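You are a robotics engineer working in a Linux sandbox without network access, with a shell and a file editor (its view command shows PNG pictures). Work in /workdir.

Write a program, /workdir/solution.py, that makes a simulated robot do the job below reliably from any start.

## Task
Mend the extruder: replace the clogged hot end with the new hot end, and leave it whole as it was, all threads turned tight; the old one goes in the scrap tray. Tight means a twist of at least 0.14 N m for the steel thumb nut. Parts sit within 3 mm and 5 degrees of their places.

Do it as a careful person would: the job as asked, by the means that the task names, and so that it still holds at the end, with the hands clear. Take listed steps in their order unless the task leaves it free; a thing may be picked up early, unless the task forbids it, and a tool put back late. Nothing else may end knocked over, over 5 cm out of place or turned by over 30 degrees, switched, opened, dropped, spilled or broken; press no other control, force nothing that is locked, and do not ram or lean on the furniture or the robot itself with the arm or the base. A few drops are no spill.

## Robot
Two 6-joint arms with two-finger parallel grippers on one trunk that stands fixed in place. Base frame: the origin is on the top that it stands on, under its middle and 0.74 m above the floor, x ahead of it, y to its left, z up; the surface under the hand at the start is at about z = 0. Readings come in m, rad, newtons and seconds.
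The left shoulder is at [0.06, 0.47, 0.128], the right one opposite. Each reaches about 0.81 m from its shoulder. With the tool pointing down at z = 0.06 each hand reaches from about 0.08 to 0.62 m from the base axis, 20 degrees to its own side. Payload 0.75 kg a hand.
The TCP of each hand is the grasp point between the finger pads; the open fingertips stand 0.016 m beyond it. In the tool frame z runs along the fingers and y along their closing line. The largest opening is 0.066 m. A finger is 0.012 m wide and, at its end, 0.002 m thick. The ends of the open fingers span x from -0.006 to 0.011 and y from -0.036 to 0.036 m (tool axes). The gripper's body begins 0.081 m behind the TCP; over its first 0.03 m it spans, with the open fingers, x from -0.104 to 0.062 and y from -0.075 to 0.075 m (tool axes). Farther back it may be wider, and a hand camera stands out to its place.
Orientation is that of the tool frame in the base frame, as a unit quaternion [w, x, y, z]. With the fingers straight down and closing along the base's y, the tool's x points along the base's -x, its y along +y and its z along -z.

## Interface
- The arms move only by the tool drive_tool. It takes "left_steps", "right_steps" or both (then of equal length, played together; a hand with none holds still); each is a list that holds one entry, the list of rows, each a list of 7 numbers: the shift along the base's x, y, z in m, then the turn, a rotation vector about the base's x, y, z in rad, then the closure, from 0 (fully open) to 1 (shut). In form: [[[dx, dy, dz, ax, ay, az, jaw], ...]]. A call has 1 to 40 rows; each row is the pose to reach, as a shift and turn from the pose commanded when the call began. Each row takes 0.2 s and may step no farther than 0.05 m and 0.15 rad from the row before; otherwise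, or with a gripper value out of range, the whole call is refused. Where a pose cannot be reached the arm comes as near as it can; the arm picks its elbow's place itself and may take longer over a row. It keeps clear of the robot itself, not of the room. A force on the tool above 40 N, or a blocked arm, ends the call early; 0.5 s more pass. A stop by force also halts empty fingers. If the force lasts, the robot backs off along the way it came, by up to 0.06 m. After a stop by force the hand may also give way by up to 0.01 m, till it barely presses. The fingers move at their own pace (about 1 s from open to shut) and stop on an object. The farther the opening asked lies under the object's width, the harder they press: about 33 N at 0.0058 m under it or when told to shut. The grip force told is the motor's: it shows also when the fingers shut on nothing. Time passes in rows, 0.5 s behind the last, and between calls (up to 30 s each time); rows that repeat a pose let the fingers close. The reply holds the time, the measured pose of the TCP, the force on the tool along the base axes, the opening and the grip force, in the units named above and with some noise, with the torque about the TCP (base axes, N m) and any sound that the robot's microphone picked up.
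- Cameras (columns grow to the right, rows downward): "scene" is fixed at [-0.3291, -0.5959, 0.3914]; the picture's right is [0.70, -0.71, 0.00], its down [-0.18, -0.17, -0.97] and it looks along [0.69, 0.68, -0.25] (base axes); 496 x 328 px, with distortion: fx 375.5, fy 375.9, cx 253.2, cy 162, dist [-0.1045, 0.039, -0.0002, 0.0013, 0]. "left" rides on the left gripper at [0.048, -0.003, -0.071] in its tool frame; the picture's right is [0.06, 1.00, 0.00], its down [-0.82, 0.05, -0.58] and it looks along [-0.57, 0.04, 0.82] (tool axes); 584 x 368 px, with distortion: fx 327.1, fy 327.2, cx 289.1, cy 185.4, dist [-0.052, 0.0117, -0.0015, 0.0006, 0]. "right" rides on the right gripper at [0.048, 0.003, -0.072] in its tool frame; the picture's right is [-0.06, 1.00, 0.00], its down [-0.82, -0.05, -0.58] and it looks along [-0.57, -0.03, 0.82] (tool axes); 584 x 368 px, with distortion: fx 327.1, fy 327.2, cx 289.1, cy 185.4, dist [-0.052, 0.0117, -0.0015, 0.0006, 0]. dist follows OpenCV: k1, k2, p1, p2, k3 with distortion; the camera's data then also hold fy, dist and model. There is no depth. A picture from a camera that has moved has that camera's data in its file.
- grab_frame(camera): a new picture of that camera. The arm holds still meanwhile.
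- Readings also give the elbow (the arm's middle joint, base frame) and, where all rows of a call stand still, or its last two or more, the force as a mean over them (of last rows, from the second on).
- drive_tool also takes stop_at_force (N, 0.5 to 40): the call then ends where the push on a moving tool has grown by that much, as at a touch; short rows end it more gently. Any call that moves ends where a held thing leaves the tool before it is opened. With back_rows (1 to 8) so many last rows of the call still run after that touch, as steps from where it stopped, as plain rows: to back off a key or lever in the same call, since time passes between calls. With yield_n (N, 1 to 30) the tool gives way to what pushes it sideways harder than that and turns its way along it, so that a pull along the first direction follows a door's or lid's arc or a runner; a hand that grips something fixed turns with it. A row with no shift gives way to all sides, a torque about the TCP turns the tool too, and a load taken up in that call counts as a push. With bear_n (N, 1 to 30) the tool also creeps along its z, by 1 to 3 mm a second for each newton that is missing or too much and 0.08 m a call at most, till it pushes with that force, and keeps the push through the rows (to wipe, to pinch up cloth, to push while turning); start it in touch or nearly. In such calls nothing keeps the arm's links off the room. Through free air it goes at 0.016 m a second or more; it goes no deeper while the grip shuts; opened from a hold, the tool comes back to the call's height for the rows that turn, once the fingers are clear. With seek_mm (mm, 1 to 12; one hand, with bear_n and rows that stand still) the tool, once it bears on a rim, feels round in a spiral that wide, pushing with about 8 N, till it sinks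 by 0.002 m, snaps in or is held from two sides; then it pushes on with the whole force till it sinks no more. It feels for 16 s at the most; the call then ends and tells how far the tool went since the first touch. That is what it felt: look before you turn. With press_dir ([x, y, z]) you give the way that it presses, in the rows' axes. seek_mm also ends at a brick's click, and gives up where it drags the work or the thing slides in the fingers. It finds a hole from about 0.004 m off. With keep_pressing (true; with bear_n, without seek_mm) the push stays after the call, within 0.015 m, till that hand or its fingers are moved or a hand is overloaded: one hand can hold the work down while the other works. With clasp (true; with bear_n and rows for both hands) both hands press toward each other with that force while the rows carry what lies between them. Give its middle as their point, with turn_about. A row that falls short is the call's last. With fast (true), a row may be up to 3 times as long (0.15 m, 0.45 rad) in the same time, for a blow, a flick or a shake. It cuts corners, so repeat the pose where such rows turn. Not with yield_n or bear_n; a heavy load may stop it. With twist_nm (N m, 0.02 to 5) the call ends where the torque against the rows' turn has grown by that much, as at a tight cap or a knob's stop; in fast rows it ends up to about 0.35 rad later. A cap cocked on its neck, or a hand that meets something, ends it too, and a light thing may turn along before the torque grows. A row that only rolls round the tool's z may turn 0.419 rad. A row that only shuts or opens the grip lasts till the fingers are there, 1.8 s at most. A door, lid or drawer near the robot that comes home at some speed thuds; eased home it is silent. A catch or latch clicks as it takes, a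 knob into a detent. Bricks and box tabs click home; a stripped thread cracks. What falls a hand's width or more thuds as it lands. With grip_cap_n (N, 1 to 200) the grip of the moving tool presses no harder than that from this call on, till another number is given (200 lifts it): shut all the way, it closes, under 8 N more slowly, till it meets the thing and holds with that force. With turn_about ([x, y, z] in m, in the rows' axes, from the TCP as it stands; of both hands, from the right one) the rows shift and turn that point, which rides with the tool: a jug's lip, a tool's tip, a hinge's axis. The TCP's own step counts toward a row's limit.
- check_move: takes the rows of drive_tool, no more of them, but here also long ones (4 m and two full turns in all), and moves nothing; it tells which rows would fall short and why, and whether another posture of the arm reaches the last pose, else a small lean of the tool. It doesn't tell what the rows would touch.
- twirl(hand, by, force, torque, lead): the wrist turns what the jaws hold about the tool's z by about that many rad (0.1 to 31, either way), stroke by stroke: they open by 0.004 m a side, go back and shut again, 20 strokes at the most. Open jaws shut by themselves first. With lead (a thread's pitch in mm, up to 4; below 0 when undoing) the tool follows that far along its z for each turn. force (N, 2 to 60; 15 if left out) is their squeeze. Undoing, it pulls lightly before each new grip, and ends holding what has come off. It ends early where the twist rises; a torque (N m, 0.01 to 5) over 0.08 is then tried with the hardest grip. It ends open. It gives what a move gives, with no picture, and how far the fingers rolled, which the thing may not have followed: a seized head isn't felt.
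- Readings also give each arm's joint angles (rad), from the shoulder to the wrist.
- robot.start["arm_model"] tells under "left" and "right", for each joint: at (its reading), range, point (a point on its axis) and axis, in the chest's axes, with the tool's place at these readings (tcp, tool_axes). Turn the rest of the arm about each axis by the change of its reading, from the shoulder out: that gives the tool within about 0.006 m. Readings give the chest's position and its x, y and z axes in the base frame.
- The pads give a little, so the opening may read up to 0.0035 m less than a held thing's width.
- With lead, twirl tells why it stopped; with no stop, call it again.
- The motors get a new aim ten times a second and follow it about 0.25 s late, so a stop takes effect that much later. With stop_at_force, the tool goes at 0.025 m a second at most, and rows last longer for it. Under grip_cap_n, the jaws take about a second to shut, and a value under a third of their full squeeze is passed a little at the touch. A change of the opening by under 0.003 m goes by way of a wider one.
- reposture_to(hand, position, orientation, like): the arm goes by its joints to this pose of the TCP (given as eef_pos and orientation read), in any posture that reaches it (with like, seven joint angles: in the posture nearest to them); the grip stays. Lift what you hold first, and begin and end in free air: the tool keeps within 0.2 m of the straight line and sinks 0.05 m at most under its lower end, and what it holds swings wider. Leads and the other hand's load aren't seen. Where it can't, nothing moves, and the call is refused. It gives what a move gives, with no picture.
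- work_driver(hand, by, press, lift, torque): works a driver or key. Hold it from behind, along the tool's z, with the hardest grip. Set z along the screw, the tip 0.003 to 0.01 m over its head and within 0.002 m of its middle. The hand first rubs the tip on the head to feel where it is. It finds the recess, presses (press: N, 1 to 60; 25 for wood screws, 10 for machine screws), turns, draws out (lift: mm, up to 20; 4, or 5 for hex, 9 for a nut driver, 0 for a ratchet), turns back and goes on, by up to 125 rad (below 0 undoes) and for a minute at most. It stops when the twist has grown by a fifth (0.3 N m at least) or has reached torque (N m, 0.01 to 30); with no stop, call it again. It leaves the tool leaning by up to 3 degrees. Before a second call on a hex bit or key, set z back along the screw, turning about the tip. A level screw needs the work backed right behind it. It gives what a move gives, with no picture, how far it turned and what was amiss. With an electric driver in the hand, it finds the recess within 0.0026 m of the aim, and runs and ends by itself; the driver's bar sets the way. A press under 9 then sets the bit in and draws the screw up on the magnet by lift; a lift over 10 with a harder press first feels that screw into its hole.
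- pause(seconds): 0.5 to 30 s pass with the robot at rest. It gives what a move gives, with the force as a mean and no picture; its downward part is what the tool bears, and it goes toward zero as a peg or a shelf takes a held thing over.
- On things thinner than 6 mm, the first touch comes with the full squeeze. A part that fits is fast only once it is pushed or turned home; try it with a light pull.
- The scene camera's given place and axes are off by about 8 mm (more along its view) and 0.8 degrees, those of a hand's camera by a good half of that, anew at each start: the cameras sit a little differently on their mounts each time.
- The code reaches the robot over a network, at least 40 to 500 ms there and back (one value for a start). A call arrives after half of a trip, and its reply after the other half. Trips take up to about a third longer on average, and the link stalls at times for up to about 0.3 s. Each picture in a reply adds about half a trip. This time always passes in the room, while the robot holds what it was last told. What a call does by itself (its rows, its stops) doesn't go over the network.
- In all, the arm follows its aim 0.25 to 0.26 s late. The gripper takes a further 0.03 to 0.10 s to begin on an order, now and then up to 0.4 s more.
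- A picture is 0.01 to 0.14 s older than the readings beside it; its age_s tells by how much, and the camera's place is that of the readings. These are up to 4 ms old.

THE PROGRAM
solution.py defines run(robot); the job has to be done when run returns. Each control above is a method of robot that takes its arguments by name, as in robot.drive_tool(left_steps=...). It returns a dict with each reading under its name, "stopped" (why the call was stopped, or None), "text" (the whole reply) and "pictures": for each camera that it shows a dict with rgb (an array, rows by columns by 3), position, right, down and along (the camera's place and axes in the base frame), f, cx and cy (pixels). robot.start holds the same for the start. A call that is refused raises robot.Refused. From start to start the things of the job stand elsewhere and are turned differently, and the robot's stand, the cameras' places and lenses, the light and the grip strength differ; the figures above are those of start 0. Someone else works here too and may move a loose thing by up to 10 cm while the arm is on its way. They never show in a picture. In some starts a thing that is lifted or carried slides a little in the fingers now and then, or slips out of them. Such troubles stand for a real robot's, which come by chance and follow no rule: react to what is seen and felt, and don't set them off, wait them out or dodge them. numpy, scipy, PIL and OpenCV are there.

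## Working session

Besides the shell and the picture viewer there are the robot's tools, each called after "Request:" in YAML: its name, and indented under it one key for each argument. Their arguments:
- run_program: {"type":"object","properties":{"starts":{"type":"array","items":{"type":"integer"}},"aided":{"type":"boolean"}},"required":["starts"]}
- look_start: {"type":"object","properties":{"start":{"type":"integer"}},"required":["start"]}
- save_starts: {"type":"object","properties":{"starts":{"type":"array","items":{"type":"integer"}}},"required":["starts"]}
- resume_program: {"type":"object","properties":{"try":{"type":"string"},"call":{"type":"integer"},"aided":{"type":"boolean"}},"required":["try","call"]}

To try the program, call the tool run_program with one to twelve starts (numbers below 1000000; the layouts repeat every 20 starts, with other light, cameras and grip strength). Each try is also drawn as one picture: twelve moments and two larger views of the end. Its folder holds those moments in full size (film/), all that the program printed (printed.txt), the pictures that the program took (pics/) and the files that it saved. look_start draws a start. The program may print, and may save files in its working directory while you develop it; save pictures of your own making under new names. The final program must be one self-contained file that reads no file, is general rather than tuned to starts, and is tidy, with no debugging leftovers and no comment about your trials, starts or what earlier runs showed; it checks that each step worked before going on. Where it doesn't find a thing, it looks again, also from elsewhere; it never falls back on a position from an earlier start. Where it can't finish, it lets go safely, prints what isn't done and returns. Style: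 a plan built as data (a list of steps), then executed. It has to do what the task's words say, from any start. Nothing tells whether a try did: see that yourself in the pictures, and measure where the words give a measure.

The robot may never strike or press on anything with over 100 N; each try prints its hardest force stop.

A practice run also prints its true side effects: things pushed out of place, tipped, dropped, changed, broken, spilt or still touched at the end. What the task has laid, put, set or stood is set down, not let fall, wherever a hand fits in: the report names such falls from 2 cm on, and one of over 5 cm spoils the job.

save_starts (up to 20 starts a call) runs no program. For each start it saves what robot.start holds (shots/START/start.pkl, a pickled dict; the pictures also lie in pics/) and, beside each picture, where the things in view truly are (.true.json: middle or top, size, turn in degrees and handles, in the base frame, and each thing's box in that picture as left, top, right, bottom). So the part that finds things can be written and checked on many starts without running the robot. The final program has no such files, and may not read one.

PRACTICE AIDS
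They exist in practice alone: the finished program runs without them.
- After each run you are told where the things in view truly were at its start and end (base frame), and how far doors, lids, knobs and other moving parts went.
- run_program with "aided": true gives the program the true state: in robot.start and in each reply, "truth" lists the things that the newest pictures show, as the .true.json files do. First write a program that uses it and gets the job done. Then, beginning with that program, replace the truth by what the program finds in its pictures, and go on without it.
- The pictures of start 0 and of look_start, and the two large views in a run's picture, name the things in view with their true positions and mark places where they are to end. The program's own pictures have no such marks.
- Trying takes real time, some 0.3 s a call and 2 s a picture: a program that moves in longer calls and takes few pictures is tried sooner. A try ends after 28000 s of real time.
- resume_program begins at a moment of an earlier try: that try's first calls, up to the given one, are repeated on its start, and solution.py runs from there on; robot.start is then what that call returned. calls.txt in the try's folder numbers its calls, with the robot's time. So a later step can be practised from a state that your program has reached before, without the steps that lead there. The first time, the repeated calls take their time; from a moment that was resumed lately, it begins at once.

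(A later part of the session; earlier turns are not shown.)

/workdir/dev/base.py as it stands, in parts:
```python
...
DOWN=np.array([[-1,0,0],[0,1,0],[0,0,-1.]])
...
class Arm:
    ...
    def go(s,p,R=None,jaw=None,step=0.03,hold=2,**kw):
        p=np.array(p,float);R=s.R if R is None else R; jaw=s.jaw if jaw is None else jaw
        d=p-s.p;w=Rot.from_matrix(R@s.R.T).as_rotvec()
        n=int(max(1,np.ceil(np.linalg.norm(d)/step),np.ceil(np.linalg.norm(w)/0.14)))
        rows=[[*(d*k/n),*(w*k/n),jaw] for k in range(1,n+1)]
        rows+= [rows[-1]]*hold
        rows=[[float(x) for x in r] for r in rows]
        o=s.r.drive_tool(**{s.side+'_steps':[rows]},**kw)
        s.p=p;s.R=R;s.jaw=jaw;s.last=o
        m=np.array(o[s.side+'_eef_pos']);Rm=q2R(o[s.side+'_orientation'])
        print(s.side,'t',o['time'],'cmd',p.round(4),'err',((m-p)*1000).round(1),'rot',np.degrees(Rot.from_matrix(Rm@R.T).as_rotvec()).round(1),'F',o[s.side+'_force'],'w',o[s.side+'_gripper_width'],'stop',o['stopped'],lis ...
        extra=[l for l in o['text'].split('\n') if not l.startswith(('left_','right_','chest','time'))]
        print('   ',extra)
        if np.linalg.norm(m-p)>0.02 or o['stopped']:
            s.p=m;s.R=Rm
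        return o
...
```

View /workdir/pics/m.png

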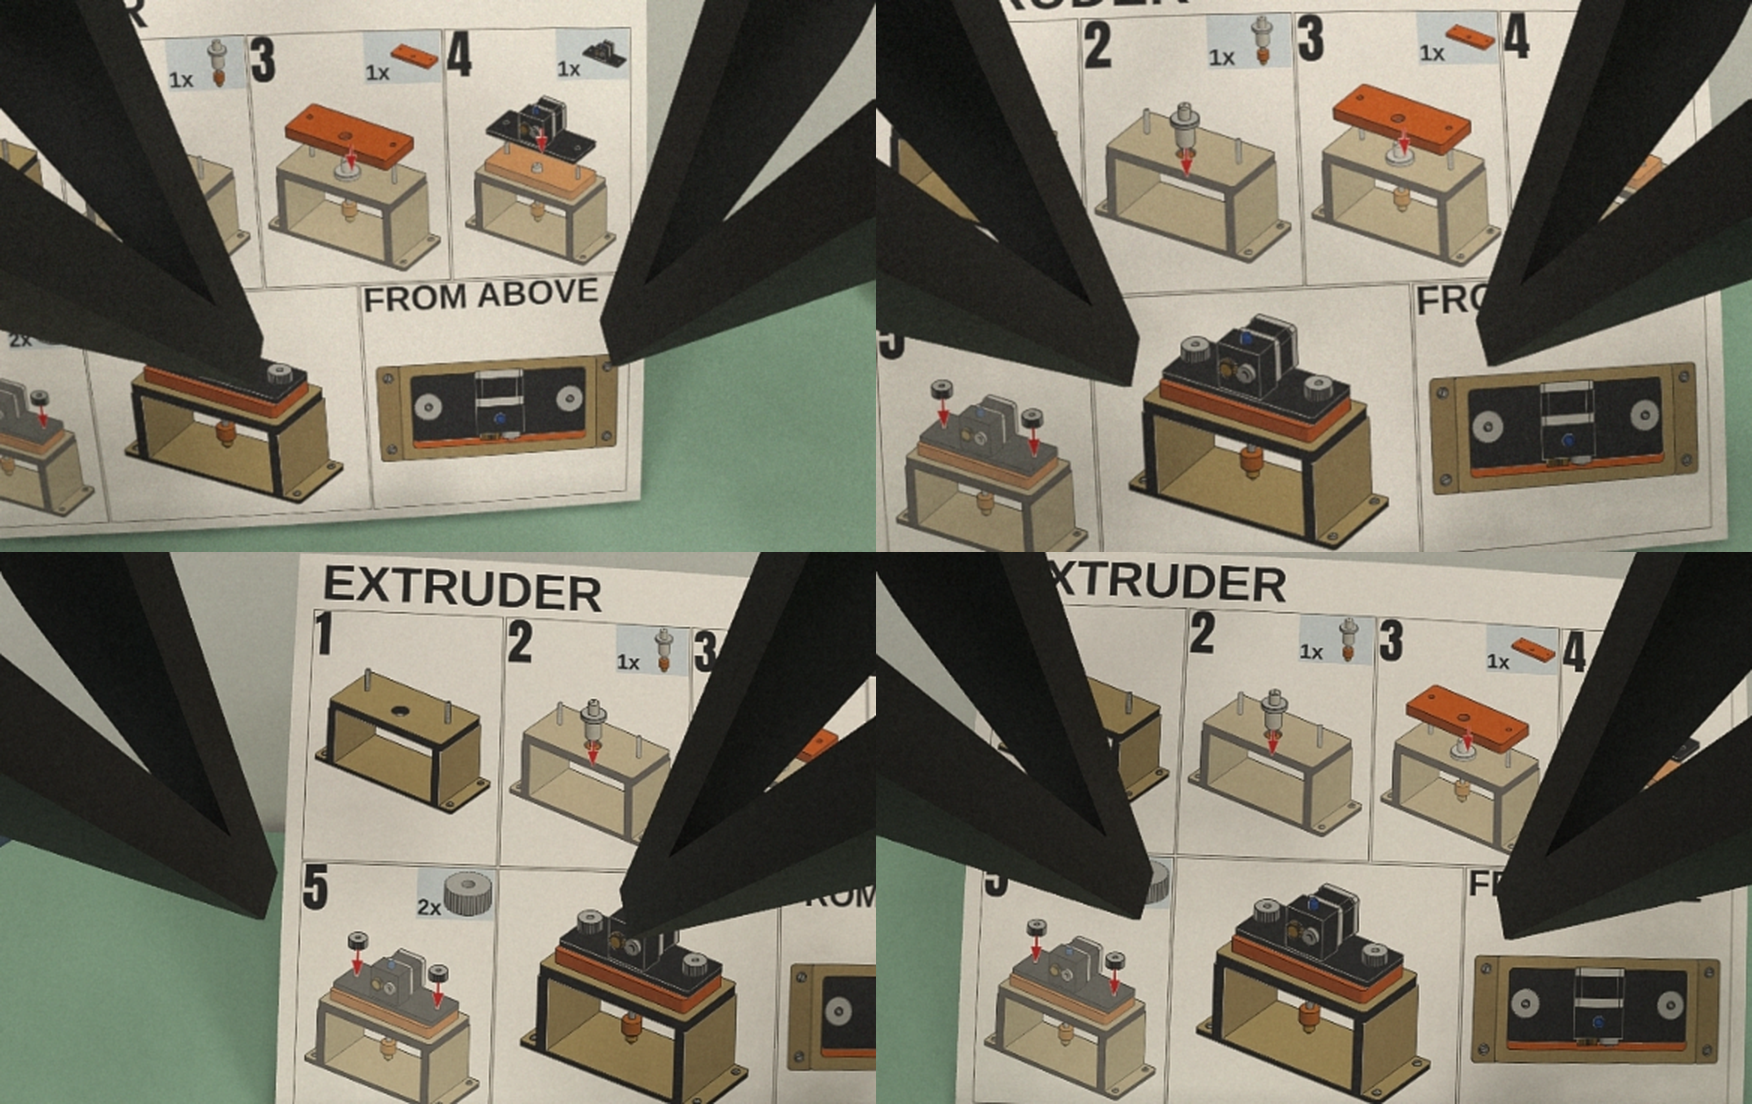

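View /workdir/pics/m2.png

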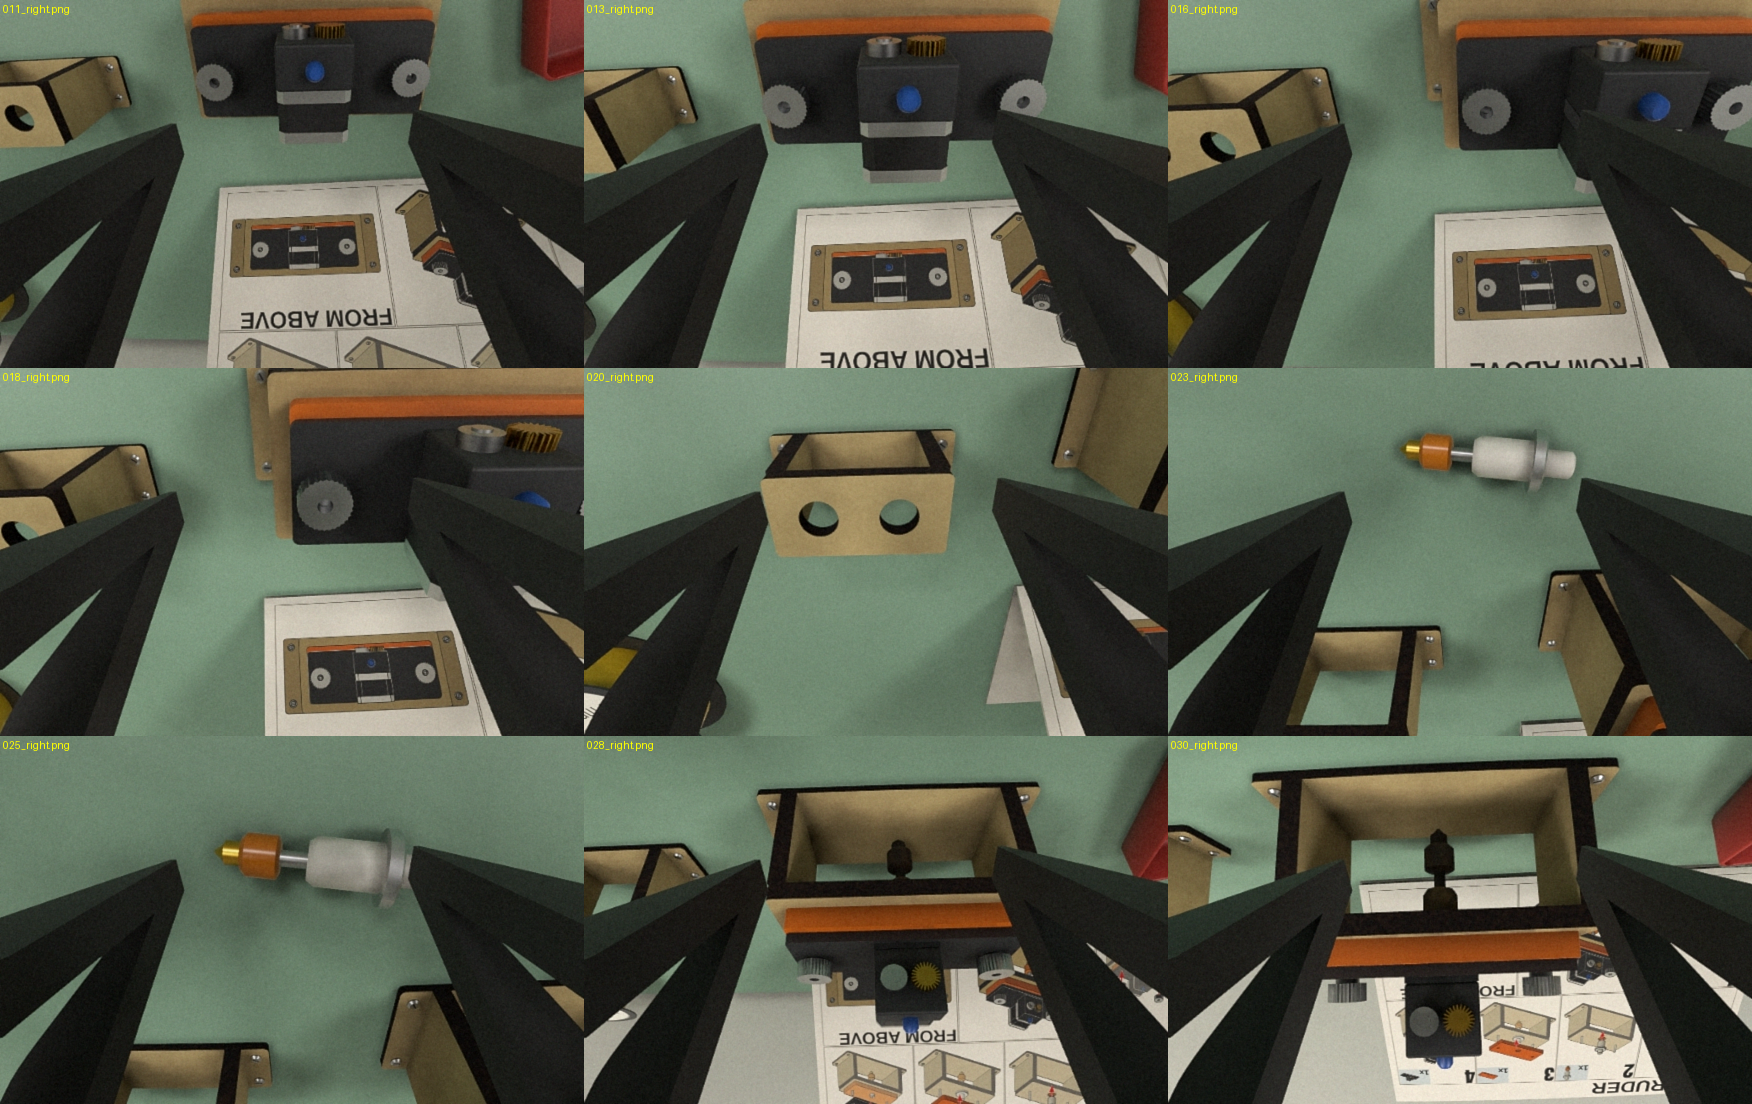

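```bash
cd /workdir; cat > dev/cam.py <<'E'
import numpy as np, cv2, json, pickle
from scipy.spatial.transform import Rotation as Rot
def loadpic(f):
    d=json.load(open(f.replace('.png','.json'))); d['rgb']=cv2.imread(f)[:,:,::-1].copy(); return d
def camRT(p):
    R=np.array([p['right'],p['down'],p['along']],float).T
    u,s,vt=np.linalg.svd(R); return u@vt,np.array(p['position'],float)
def K(p): return np.array([[p['f'],0,p['cx']],[0,p['fy'],p['cy']],[0,0,1.]])
def proj(p,X,RT=None):
    R,t=RT or camRT(p)
    Xc=(np.asarray(X,float).reshape(-1,3)-t)@R
    return cv2.projectPoints(Xc,np.zeros(3),np.zeros(3),K(p),np.array(p['dist'],float))[0].reshape(-1,2)
def ray(p,uv,RT=None):
    R,t=RT or camRT(p)
    n=cv2.undistortPoints(np.array(uv,float).reshape(-1,1,2),K(p),np.array(p['dist'],float)).reshape(-1,2)
    return np.c_[n,np.ones(len(n))]@R.T,t
def onz(p,uv,z,RT=None):
    d,t=ray(p,uv,RT); return t+d*((z-t[2])/d[:,2])[:,None]
def zoom(f,box,s,out,gamma=0.7,grid=10):
    im=cv2.imread(f) if isinstance(f,str) else f[:,:,::-1]
    x0,y0,x1,y1=box
    c=cv2.resize(im[y0:y1,x0:x1],None,fx=s,fy=s,interpolation=cv2.INTER_CUBIC)
    c=(255*(c/255.)**gamma).astype(np.uint8)
    for x in range(-(-x0//grid)*grid,x1,grid):
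        X=int((x-x0+.5)*s); cv2.line(c,(X,0),(X,6),(0,255,255),1)
        if x%(2*grid)==0: cv2.putText(c,str(x),(X-12,18),0,0.4,(0,255,255))
    for y in range(-(-y0//grid)*grid,y1,grid):
        Y=int((y-y0+.5)*s); cv2.line(c,(0,Y),(6,Y),(0,255,255),1)
        if y%(2*grid)==0: cv2.putText(c,str(y),(8,Y+4),0,0.4,(0,255,255))
    if out: cv2.imwrite(out,c)
    return c
E
python3 - <<'E'
import sys; sys.path.insert(0,'dev')
from cam import *
for n,uv in [('011',[(214,82),(411,78)]),('013',[(200,106),(438,101)]),('016',[(318,111),(566,107)]),('018',[(324,137)])]:
    p=loadpic(f'runs/004_start0/pics/{n}_right.png')
    print(n,p['position'],proj(p,[[.302,-.142,.11],[.302,-.038,.11]]).round(1).tolist(),uv,onz(p,uv,.11).round(4).tolist())
a=zoom('runs/004_start0/pics/013_right.png',(140,0,490,200),4,None)
b=zoom('runs/004_start0/pics/028_right.png',(150,30,500,310),4,None)
cv2.imwrite('pics/m.png',np.vstack([a,b]))
E
```

```text
011 [0.2508, -0.0975, 0.287] [[220.2, 86.9], [413.0, 77.4]] [(214, 82), (411, 78)] [[0.2992, -0.1449, 0.11], [0.3023, -0.039, 0.11]]
013 [0.2508, -0.0994, 0.2502] [[207.2, 110.7], [441.0, 99.7]] [(200, 106), (438, 101)] [[0.2996, -0.1448, 0.11], [0.3026, -0.0392, 0.11]]
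016 [0.2502, -0.1512, 0.242] [[322.5, 113.0], [568.7, 102.3]] [(318, 111), (566, 107)] [[0.301, -0.1439, 0.11], [0.3041, -0.0383, 0.11]]
018 [0.2483, -0.1537, 0.2187] [[329.8, 138.3], [610.0, 125.4]] [(324, 137)] [[0.3014, -0.1441, 0.11]]
```

View /workdir/pics/m.png

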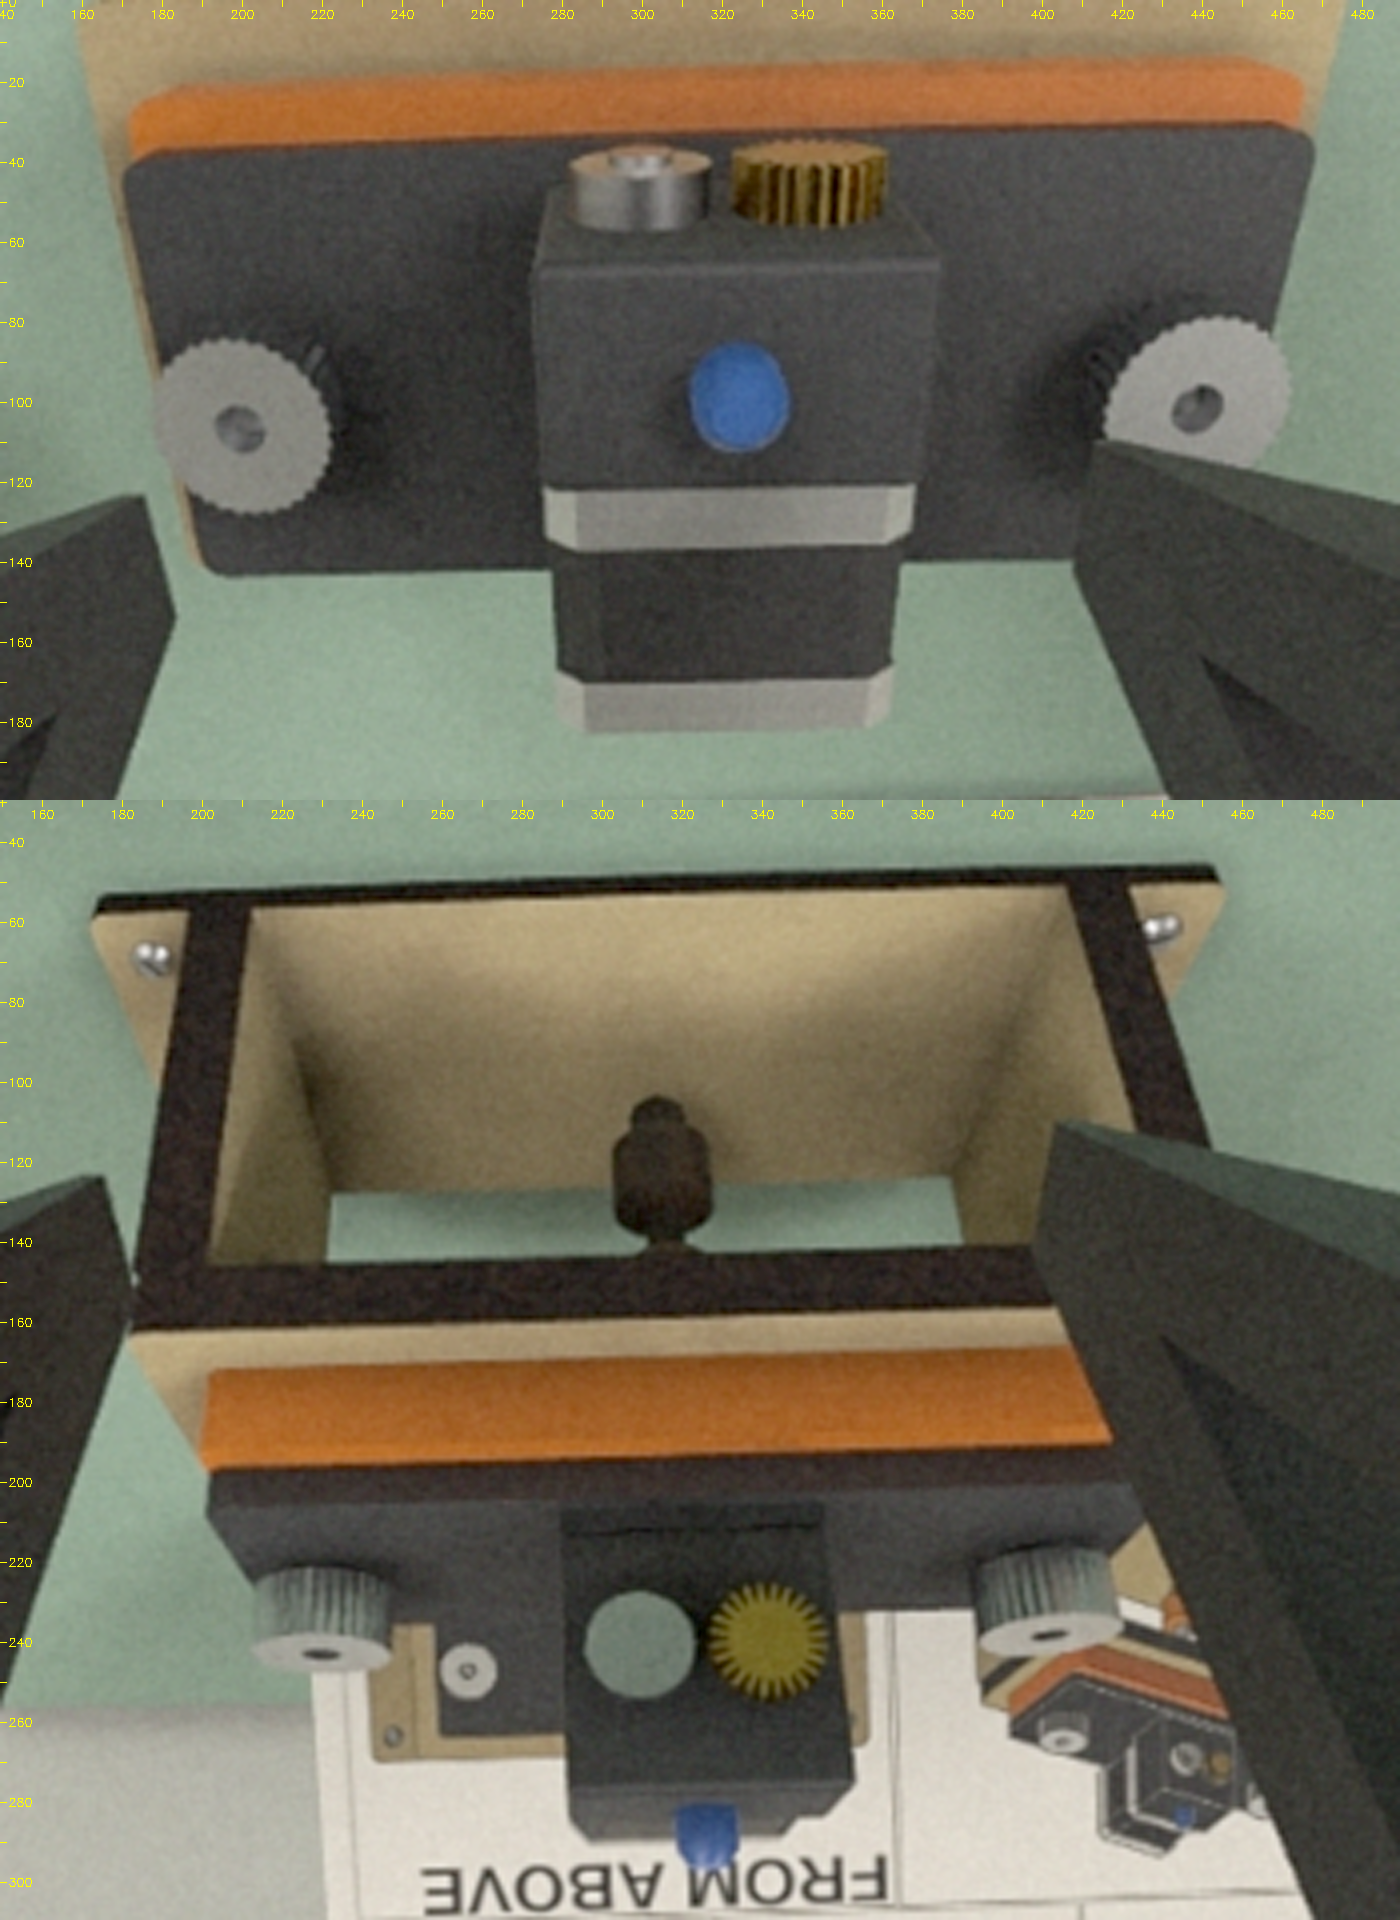

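```bash
cd /workdir; python3 - <<'E'
s=open('dev/base.py').read()
s=s.replace("s.p=p;s.R=R;s.jaw=jaw;s.last=o","s.p=p;s.R=R;s.jaw=jaw;s.last=o;MOV.append((s.side,p,R,{k:v for k,v in o.items() if k!='pictures'}))").replace("LOG=[]","LOG=[];MOV=[]")
open('dev/base.py','w').write(s)
E
cat dev/base.py > solution.py; cat >> solution.py <<'E'
def run(robot):
    L=Arm(robot,'left');A=Arm(robot,'right')
    L.go([0.25,0.35,0.29],DOWN)
    c=np.array([0.22,-0.16,0.19])
    A.go(c,DOWN)
    for k in range(3):
        o=robot.pause(seconds=4);MOV.append(('right',A.p,A.R,o))
    for ax in range(3):
        for d in list(range(2,17,2))+list(range(14,-17,-2))+list(range(-14,1,2)):
            p=c.copy();p[ax]+=d/1000;A.go(p,hold=1)
    for ax in range(3):
        for d in [1,2,3,4,3,2,1,0,-1,-2,-3,-4,-2,0]:
            w=np.zeros(3);w[ax]=np.radians(d);A.go(c,Rot.from_rotvec(w).as_matrix()@DOWN,hold=1)
    rng=np.random.default_rng(0)
    for k in range(25):
        p=np.array([rng.uniform(.1,.3),rng.uniform(-.3,-.05),rng.uniform(.18,.26)])
        A.go(p,Rot.from_rotvec(rng.uniform(-.2,.2,3)).as_matrix()@DOWN,hold=int(rng.integers(0,4)))
        o=robot.pause(seconds=1);MOV.append(('right',A.p,A.R,o))
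    pickle.dump((robot.start['arm_model'],MOV),open('mov.pkl','wb'))
E
```

```text
(no output)
```

Request:
run_program:
  starts: [0,24]

```text
start 0: the program ran to its end; ended at 288 s after 193 calls; force stops 0; side effects: none; picture: runs/005_start0/film.png
truly, at the start (base frame, m): new hot end middle [0.186, -0.222, 0.011], turned 174.0 degrees; clamp plate middle [0.298, -0.09, 0.086], turned -90.0 degrees; motor unit middle [0.3, -0.09, 0.117], turned -90.0 degrees; steel thumb nut middle [0.302, -0.038, 0.104], turned -90.0 degrees; steel thumb nut middle [0.302, -0.142, 0.104], turned -90.0 degrees; clogged hot end middle [0.29, -0.09, 0.06], turned -90.0 degrees; scrap tray middle [0.255, 0.145, 0.018], turned -72.0 degrees; extruder leaflet middle [0.529, 0.034, 0.133], turned -88.0 degrees
truly, at the end (base frame, m): new hot end middle [0.186, -0.222, 0.011], turned 174.0 degrees; clamp plate middle [0.298, -0.09, 0.086], turned -90.0 degrees; motor unit middle [0.3, -0.09, 0.117], turned -90.0 degrees; steel thumb nut middle [0.302, -0.038, 0.104], turned -90.0 degrees; steel thumb nut middle [0.302, -0.142, 0.104], turned -90.0 degrees; clogged hot end middle [0.29, -0.09, 0.06], turned -90.0 degrees; scrap tray middle [0.255, 0.145, 0.018], turned -72.0 degrees; extruder leaflet middle [0.529, 0.034, 0.133], turned -88.0 degrees
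0.1] F [5.6, 6.6, 2.5] w 0.066 stop None []
    ["right joints allow a turn about the tool's z of: [2.269, -3.84]"]
right t 242.2 cmd [ 0.2469 -0.1222  0.2546] err [ 0.  -1.3 -0.6] rot [-0.  0. -0.] F [-4.7, -8.2, -4.4] w 0.066 stop None []
    ["right joints allow a turn about the tool's z of: [2.094, -3.84]"]
right t 246.6 cmd [ 0.2936 -0.2963  0.2491] err [ 0.9 -0.7 -1.4] rot [-0.2  0.4 -0.4] F [5.0, 3.2, 3.6] w 0.066 stop None []
    ["right joints allow a turn about the tool's z of: [2.443, -3.665]"]
right t 251.3 cmd [ 0.278  -0.0944  0.2184] err [-0.9 -0.4 -4.3] rot [0.3 0.2 0. ] F [-5.1, -8.7, -4.6] w 0.066 stop None []
    ["right joints allow a turn about the tool's z of: [2.094, -3.84]"]
right t 255.1 cmd [ 0.1532 -0.1653  0.2154] err [-0.5  1.6 -1.6] rot [-0.6  0.2 -0.3] F [1.9, 6.4, 2.9] w 0.066 stop None []
    ["right joints allow a turn about the tool's z of: [1.745, -4.363]"]
right t 258.7 cmd [ 0.1057 -0.1202  0.1813] err [ 0.9 -2.2 -0.8] rot [-0.2 -0.5 -0.4] F [-1.4, -5.3, -1.9] w 0.066 stop None []
    ["right joints allow a turn about the tool's z of: [1.745, -4.189]"]
right t 261.7 cmd [ 0.1132 -0.0897  0.1853] err [ 0.4 -3.3 -1.6] rot [-0.1 -0.  -0.2] F [-0.5, -5.8, -2.9] w 0.066 stop None []
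    ["right joints allow a turn about the tool's z of: [1.745, -4.189]"]
right t 265.9 cmd [ 0.1518 -0.2396  0.251 ] err [-0.5  2.2  1.3] rot [ 0.  -0.4  0.4] F [1.9, 5.5, 2.0] w 0.066 stop None []
    ["right joints allow a turn about the tool's z of: [1.571, -4.363]"]
right t 269.6 cmd [ 0.2172 -0.1615  0.2448] err [-2.4 -3.1 -1.5] rot [-0.5 -0.1  0.1] F [-2.2, -4.5, -2.2] w 0.066 stop None []
    ["right joints allow a turn about the tool's z of: [1.745, -4.189]"]
right t 273.6 cmd [ 0.2253 -0.0602  0.2096] err [-0.  -4.3 -1.9] rot [-0.1 -0.2 -0.6] F [-3.5, -8.2, -4.3] w 0.066 stop None []
    ["right joints allow a turn about the tool's z of: [1.92, -4.014]"]
right t 278.0 cmd [ 0.1291 -0.1984  0.2528] err [ 1.2  2.5 -1. ] rot [-0.3 -0.6 -0. ] F [2.2, 6.4, 2.8] w 0.066 stop None []
    ["right joints allow a turn about the tool's z of: [1.745, -4.363]"]
right t 281.8 cmd [ 0.102  -0.2087  0.1863] err [-2.2  0.2  1.9] rot [-0.5  0.1  0. ] F [1.5, 5.5, 2.8] w 0.066 stop None []
    ["right joints allow a turn about the tool's z of: [1.571, -4.363]"]
right t 286.0 cmd [ 0.2888 -0.2683  0.2492] err [-3.1 -1.3  0.7] rot [0.1 0.3 0.2] F [-2.7, -4.3, -3.4] w 0.066 stop None []
    ["right joints allow a turn about the tool's z of: [2.094, -3.84]"]

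start 24: the program ran to its end; ended at 258 s after 193 calls; force stops 0; side effects: none; picture: runs/005_start24/film.png
truly, at the start (base frame, m): new hot end middle [0.121, 0.032, 0.011], turned 64.0 degrees; clamp plate middle [0.248, 0.01, 0.086], turned -90.0 degrees; motor unit middle [0.25, 0.01, 0.117], turned -90.0 degrees; steel thumb nut middle [0.252, 0.062, 0.104], turned -90.0 degrees; steel thumb nut middle [0.252, -0.042, 0.104], turned -90.0 degrees; clogged hot end middle [0.24, 0.01, 0.06], turned -90.0 degrees; scrap top [0.237, 0.282, 0.004], turned -94.0 degrees; scrap tray middle [0.237, 0.282, 0.018], turned -94.0 degrees; extruder leaflet middle [0.508, -0.059, 0.133], turned -92.0 degrees; yellow filament spool middle [0.55, -0.49, 0.03], turned -65.0 degrees
truly, at the end (base frame, m): new hot end middle [0.121, 0.032, 0.011], turned 64.0 degrees; clamp plate middle [0.248, 0.01, 0.086], turned -90.0 degrees; motor unit middle [0.25, 0.01, 0.117], turned -90.0 degrees; steel thumb nut middle [0.252, 0.062, 0.104], turned -90.0 degrees; steel thumb nut middle [0.252, -0.042, 0.104], turned -90.0 degrees; clogged hot end middle [0.24, 0.01, 0.06], turned -90.0 degrees; scrap top [0.237, 0.282, 0.004], turned -94.0 degrees; scrap tray middle [0.237, 0.282, 0.018], turned -94.0 degrees; extruder leaflet middle [0.508, -0.059, 0.133], turned -92.0 degrees; yellow filament spool middle [0.55, -0.49, 0.03], turned -65.0 degrees
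 w 0.0659 stop None []
    ["right joints allow a turn about the tool's z of: [2.269, -3.84]"]
right t 216.1 cmd [ 0.2469 -0.1222  0.2546] err [-1.7 -1.4 -2.8] rot [-0.3 -0.2  0.1] F [-3.3, -7.2, -4.5] w 0.0659 stop None []
    ["right joints allow a turn about the tool's z of: [2.094, -3.84]"]
right t 220.2 cmd [ 0.2936 -0.2963  0.2491] err [ 1.4 -0.4 -2.6] rot [-0.9  0.1 -0.1] F [6.5, 2.9, 3.9] w 0.0659 stop None []
    ["right joints allow a turn about the tool's z of: [2.443, -3.665]"]
right t 224.5 cmd [ 0.278  -0.0944  0.2184] err [-3.5 -2.  -3.1] rot [-0.5 -0.1  0.2] F [-4.7, -7.2, -4.0] w 0.0659 stop None []
    ["right joints allow a turn about the tool's z of: [2.094, -3.84]"]
right t 227.9 cmd [ 0.1532 -0.1653  0.2154] err [-0.   1.3 -3.5] rot [-1.3 -0.1 -0. ] F [1.2, 6.7, 2.6] w 0.0659 stop None []
    ["right joints allow a turn about the tool's z of: [1.745, -4.363]"]
right t 231.2 cmd [ 0.1057 -0.1202  0.1813] err [ 0.  -3.6 -2.2] rot [-0.8 -0.8 -0.1] F [-0.3, -5.0, -1.5] w 0.0659 stop None []
    ["right joints allow a turn about the tool's z of: [1.745, -4.189]"]
right t 233.9 cmd [ 0.1132 -0.0897  0.1853] err [-0.6 -3.6 -3.1] rot [-0.3 -0.3 -0.1] F [-1.3, -5.7, -3.1] w 0.0659 stop None []
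    ["right joints allow a turn about the tool's z of: [1.745, -4.189]"]
right t 237.8 cmd [ 0.1518 -0.2396  0.251 ] err [-1.5  2.4 -1. ] rot [-0.3 -0.1  0.4] F [1.6, 4.7, 3.6] w 0.0659 stop None []
    ["right joints allow a turn about the tool's z of: [1.571, -4.363]"]
right t 241.1 cmd [ 0.2172 -0.1615  0.2448] err [-3.  -2.2 -2.8] rot [-1.2 -0.4 -0. ] F [-1.8, -3.8, -1.2] w 0.0659 stop None []
    ["right joints allow a turn about the tool's z of: [1.745, -4.189]"]
right t 244.8 cmd [ 0.2253 -0.0602  0.2096] err [-0.6 -2.2 -2.8] rot [-0.8 -0.5 -0.1] F [-2.8, -7.4, -2.6] w 0.0659 stop None []
    ["right joints allow a turn about the tool's z of: [1.92, -4.014]"]
right t 248.9 cmd [ 0.1291 -0.1984  0.2528] err [ 1.5  2.9 -2. ] rot [-0.9 -0.7  0.5] F [2.3, 6.7, 1.9] w 0.0659 stop None []
    ["right joints allow a turn about the tool's z of: [1.745, -4.363]"]
right t 252.4 cmd [ 0.102  -0.2087  0.1863] err [-0.8 -0.4 -1.2] rot [-1.  -0.1  0.2] F [0.5, 6.5, 2.8] w 0.0659 stop None []
    ["right joints allow a turn about the tool's z of: [1.571, -4.363]"]
right t 256.3 cmd [ 0.2888 -0.2683  0.2492] err [-1.8 -0.2 -2.4] rot [-0.1 -0.   0.1] F [-2.6, -3.6, -2.8] w 0.0659 stop None []
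    ["right joints allow a turn about the tool's z of: [2.094, -3.84]"]
```

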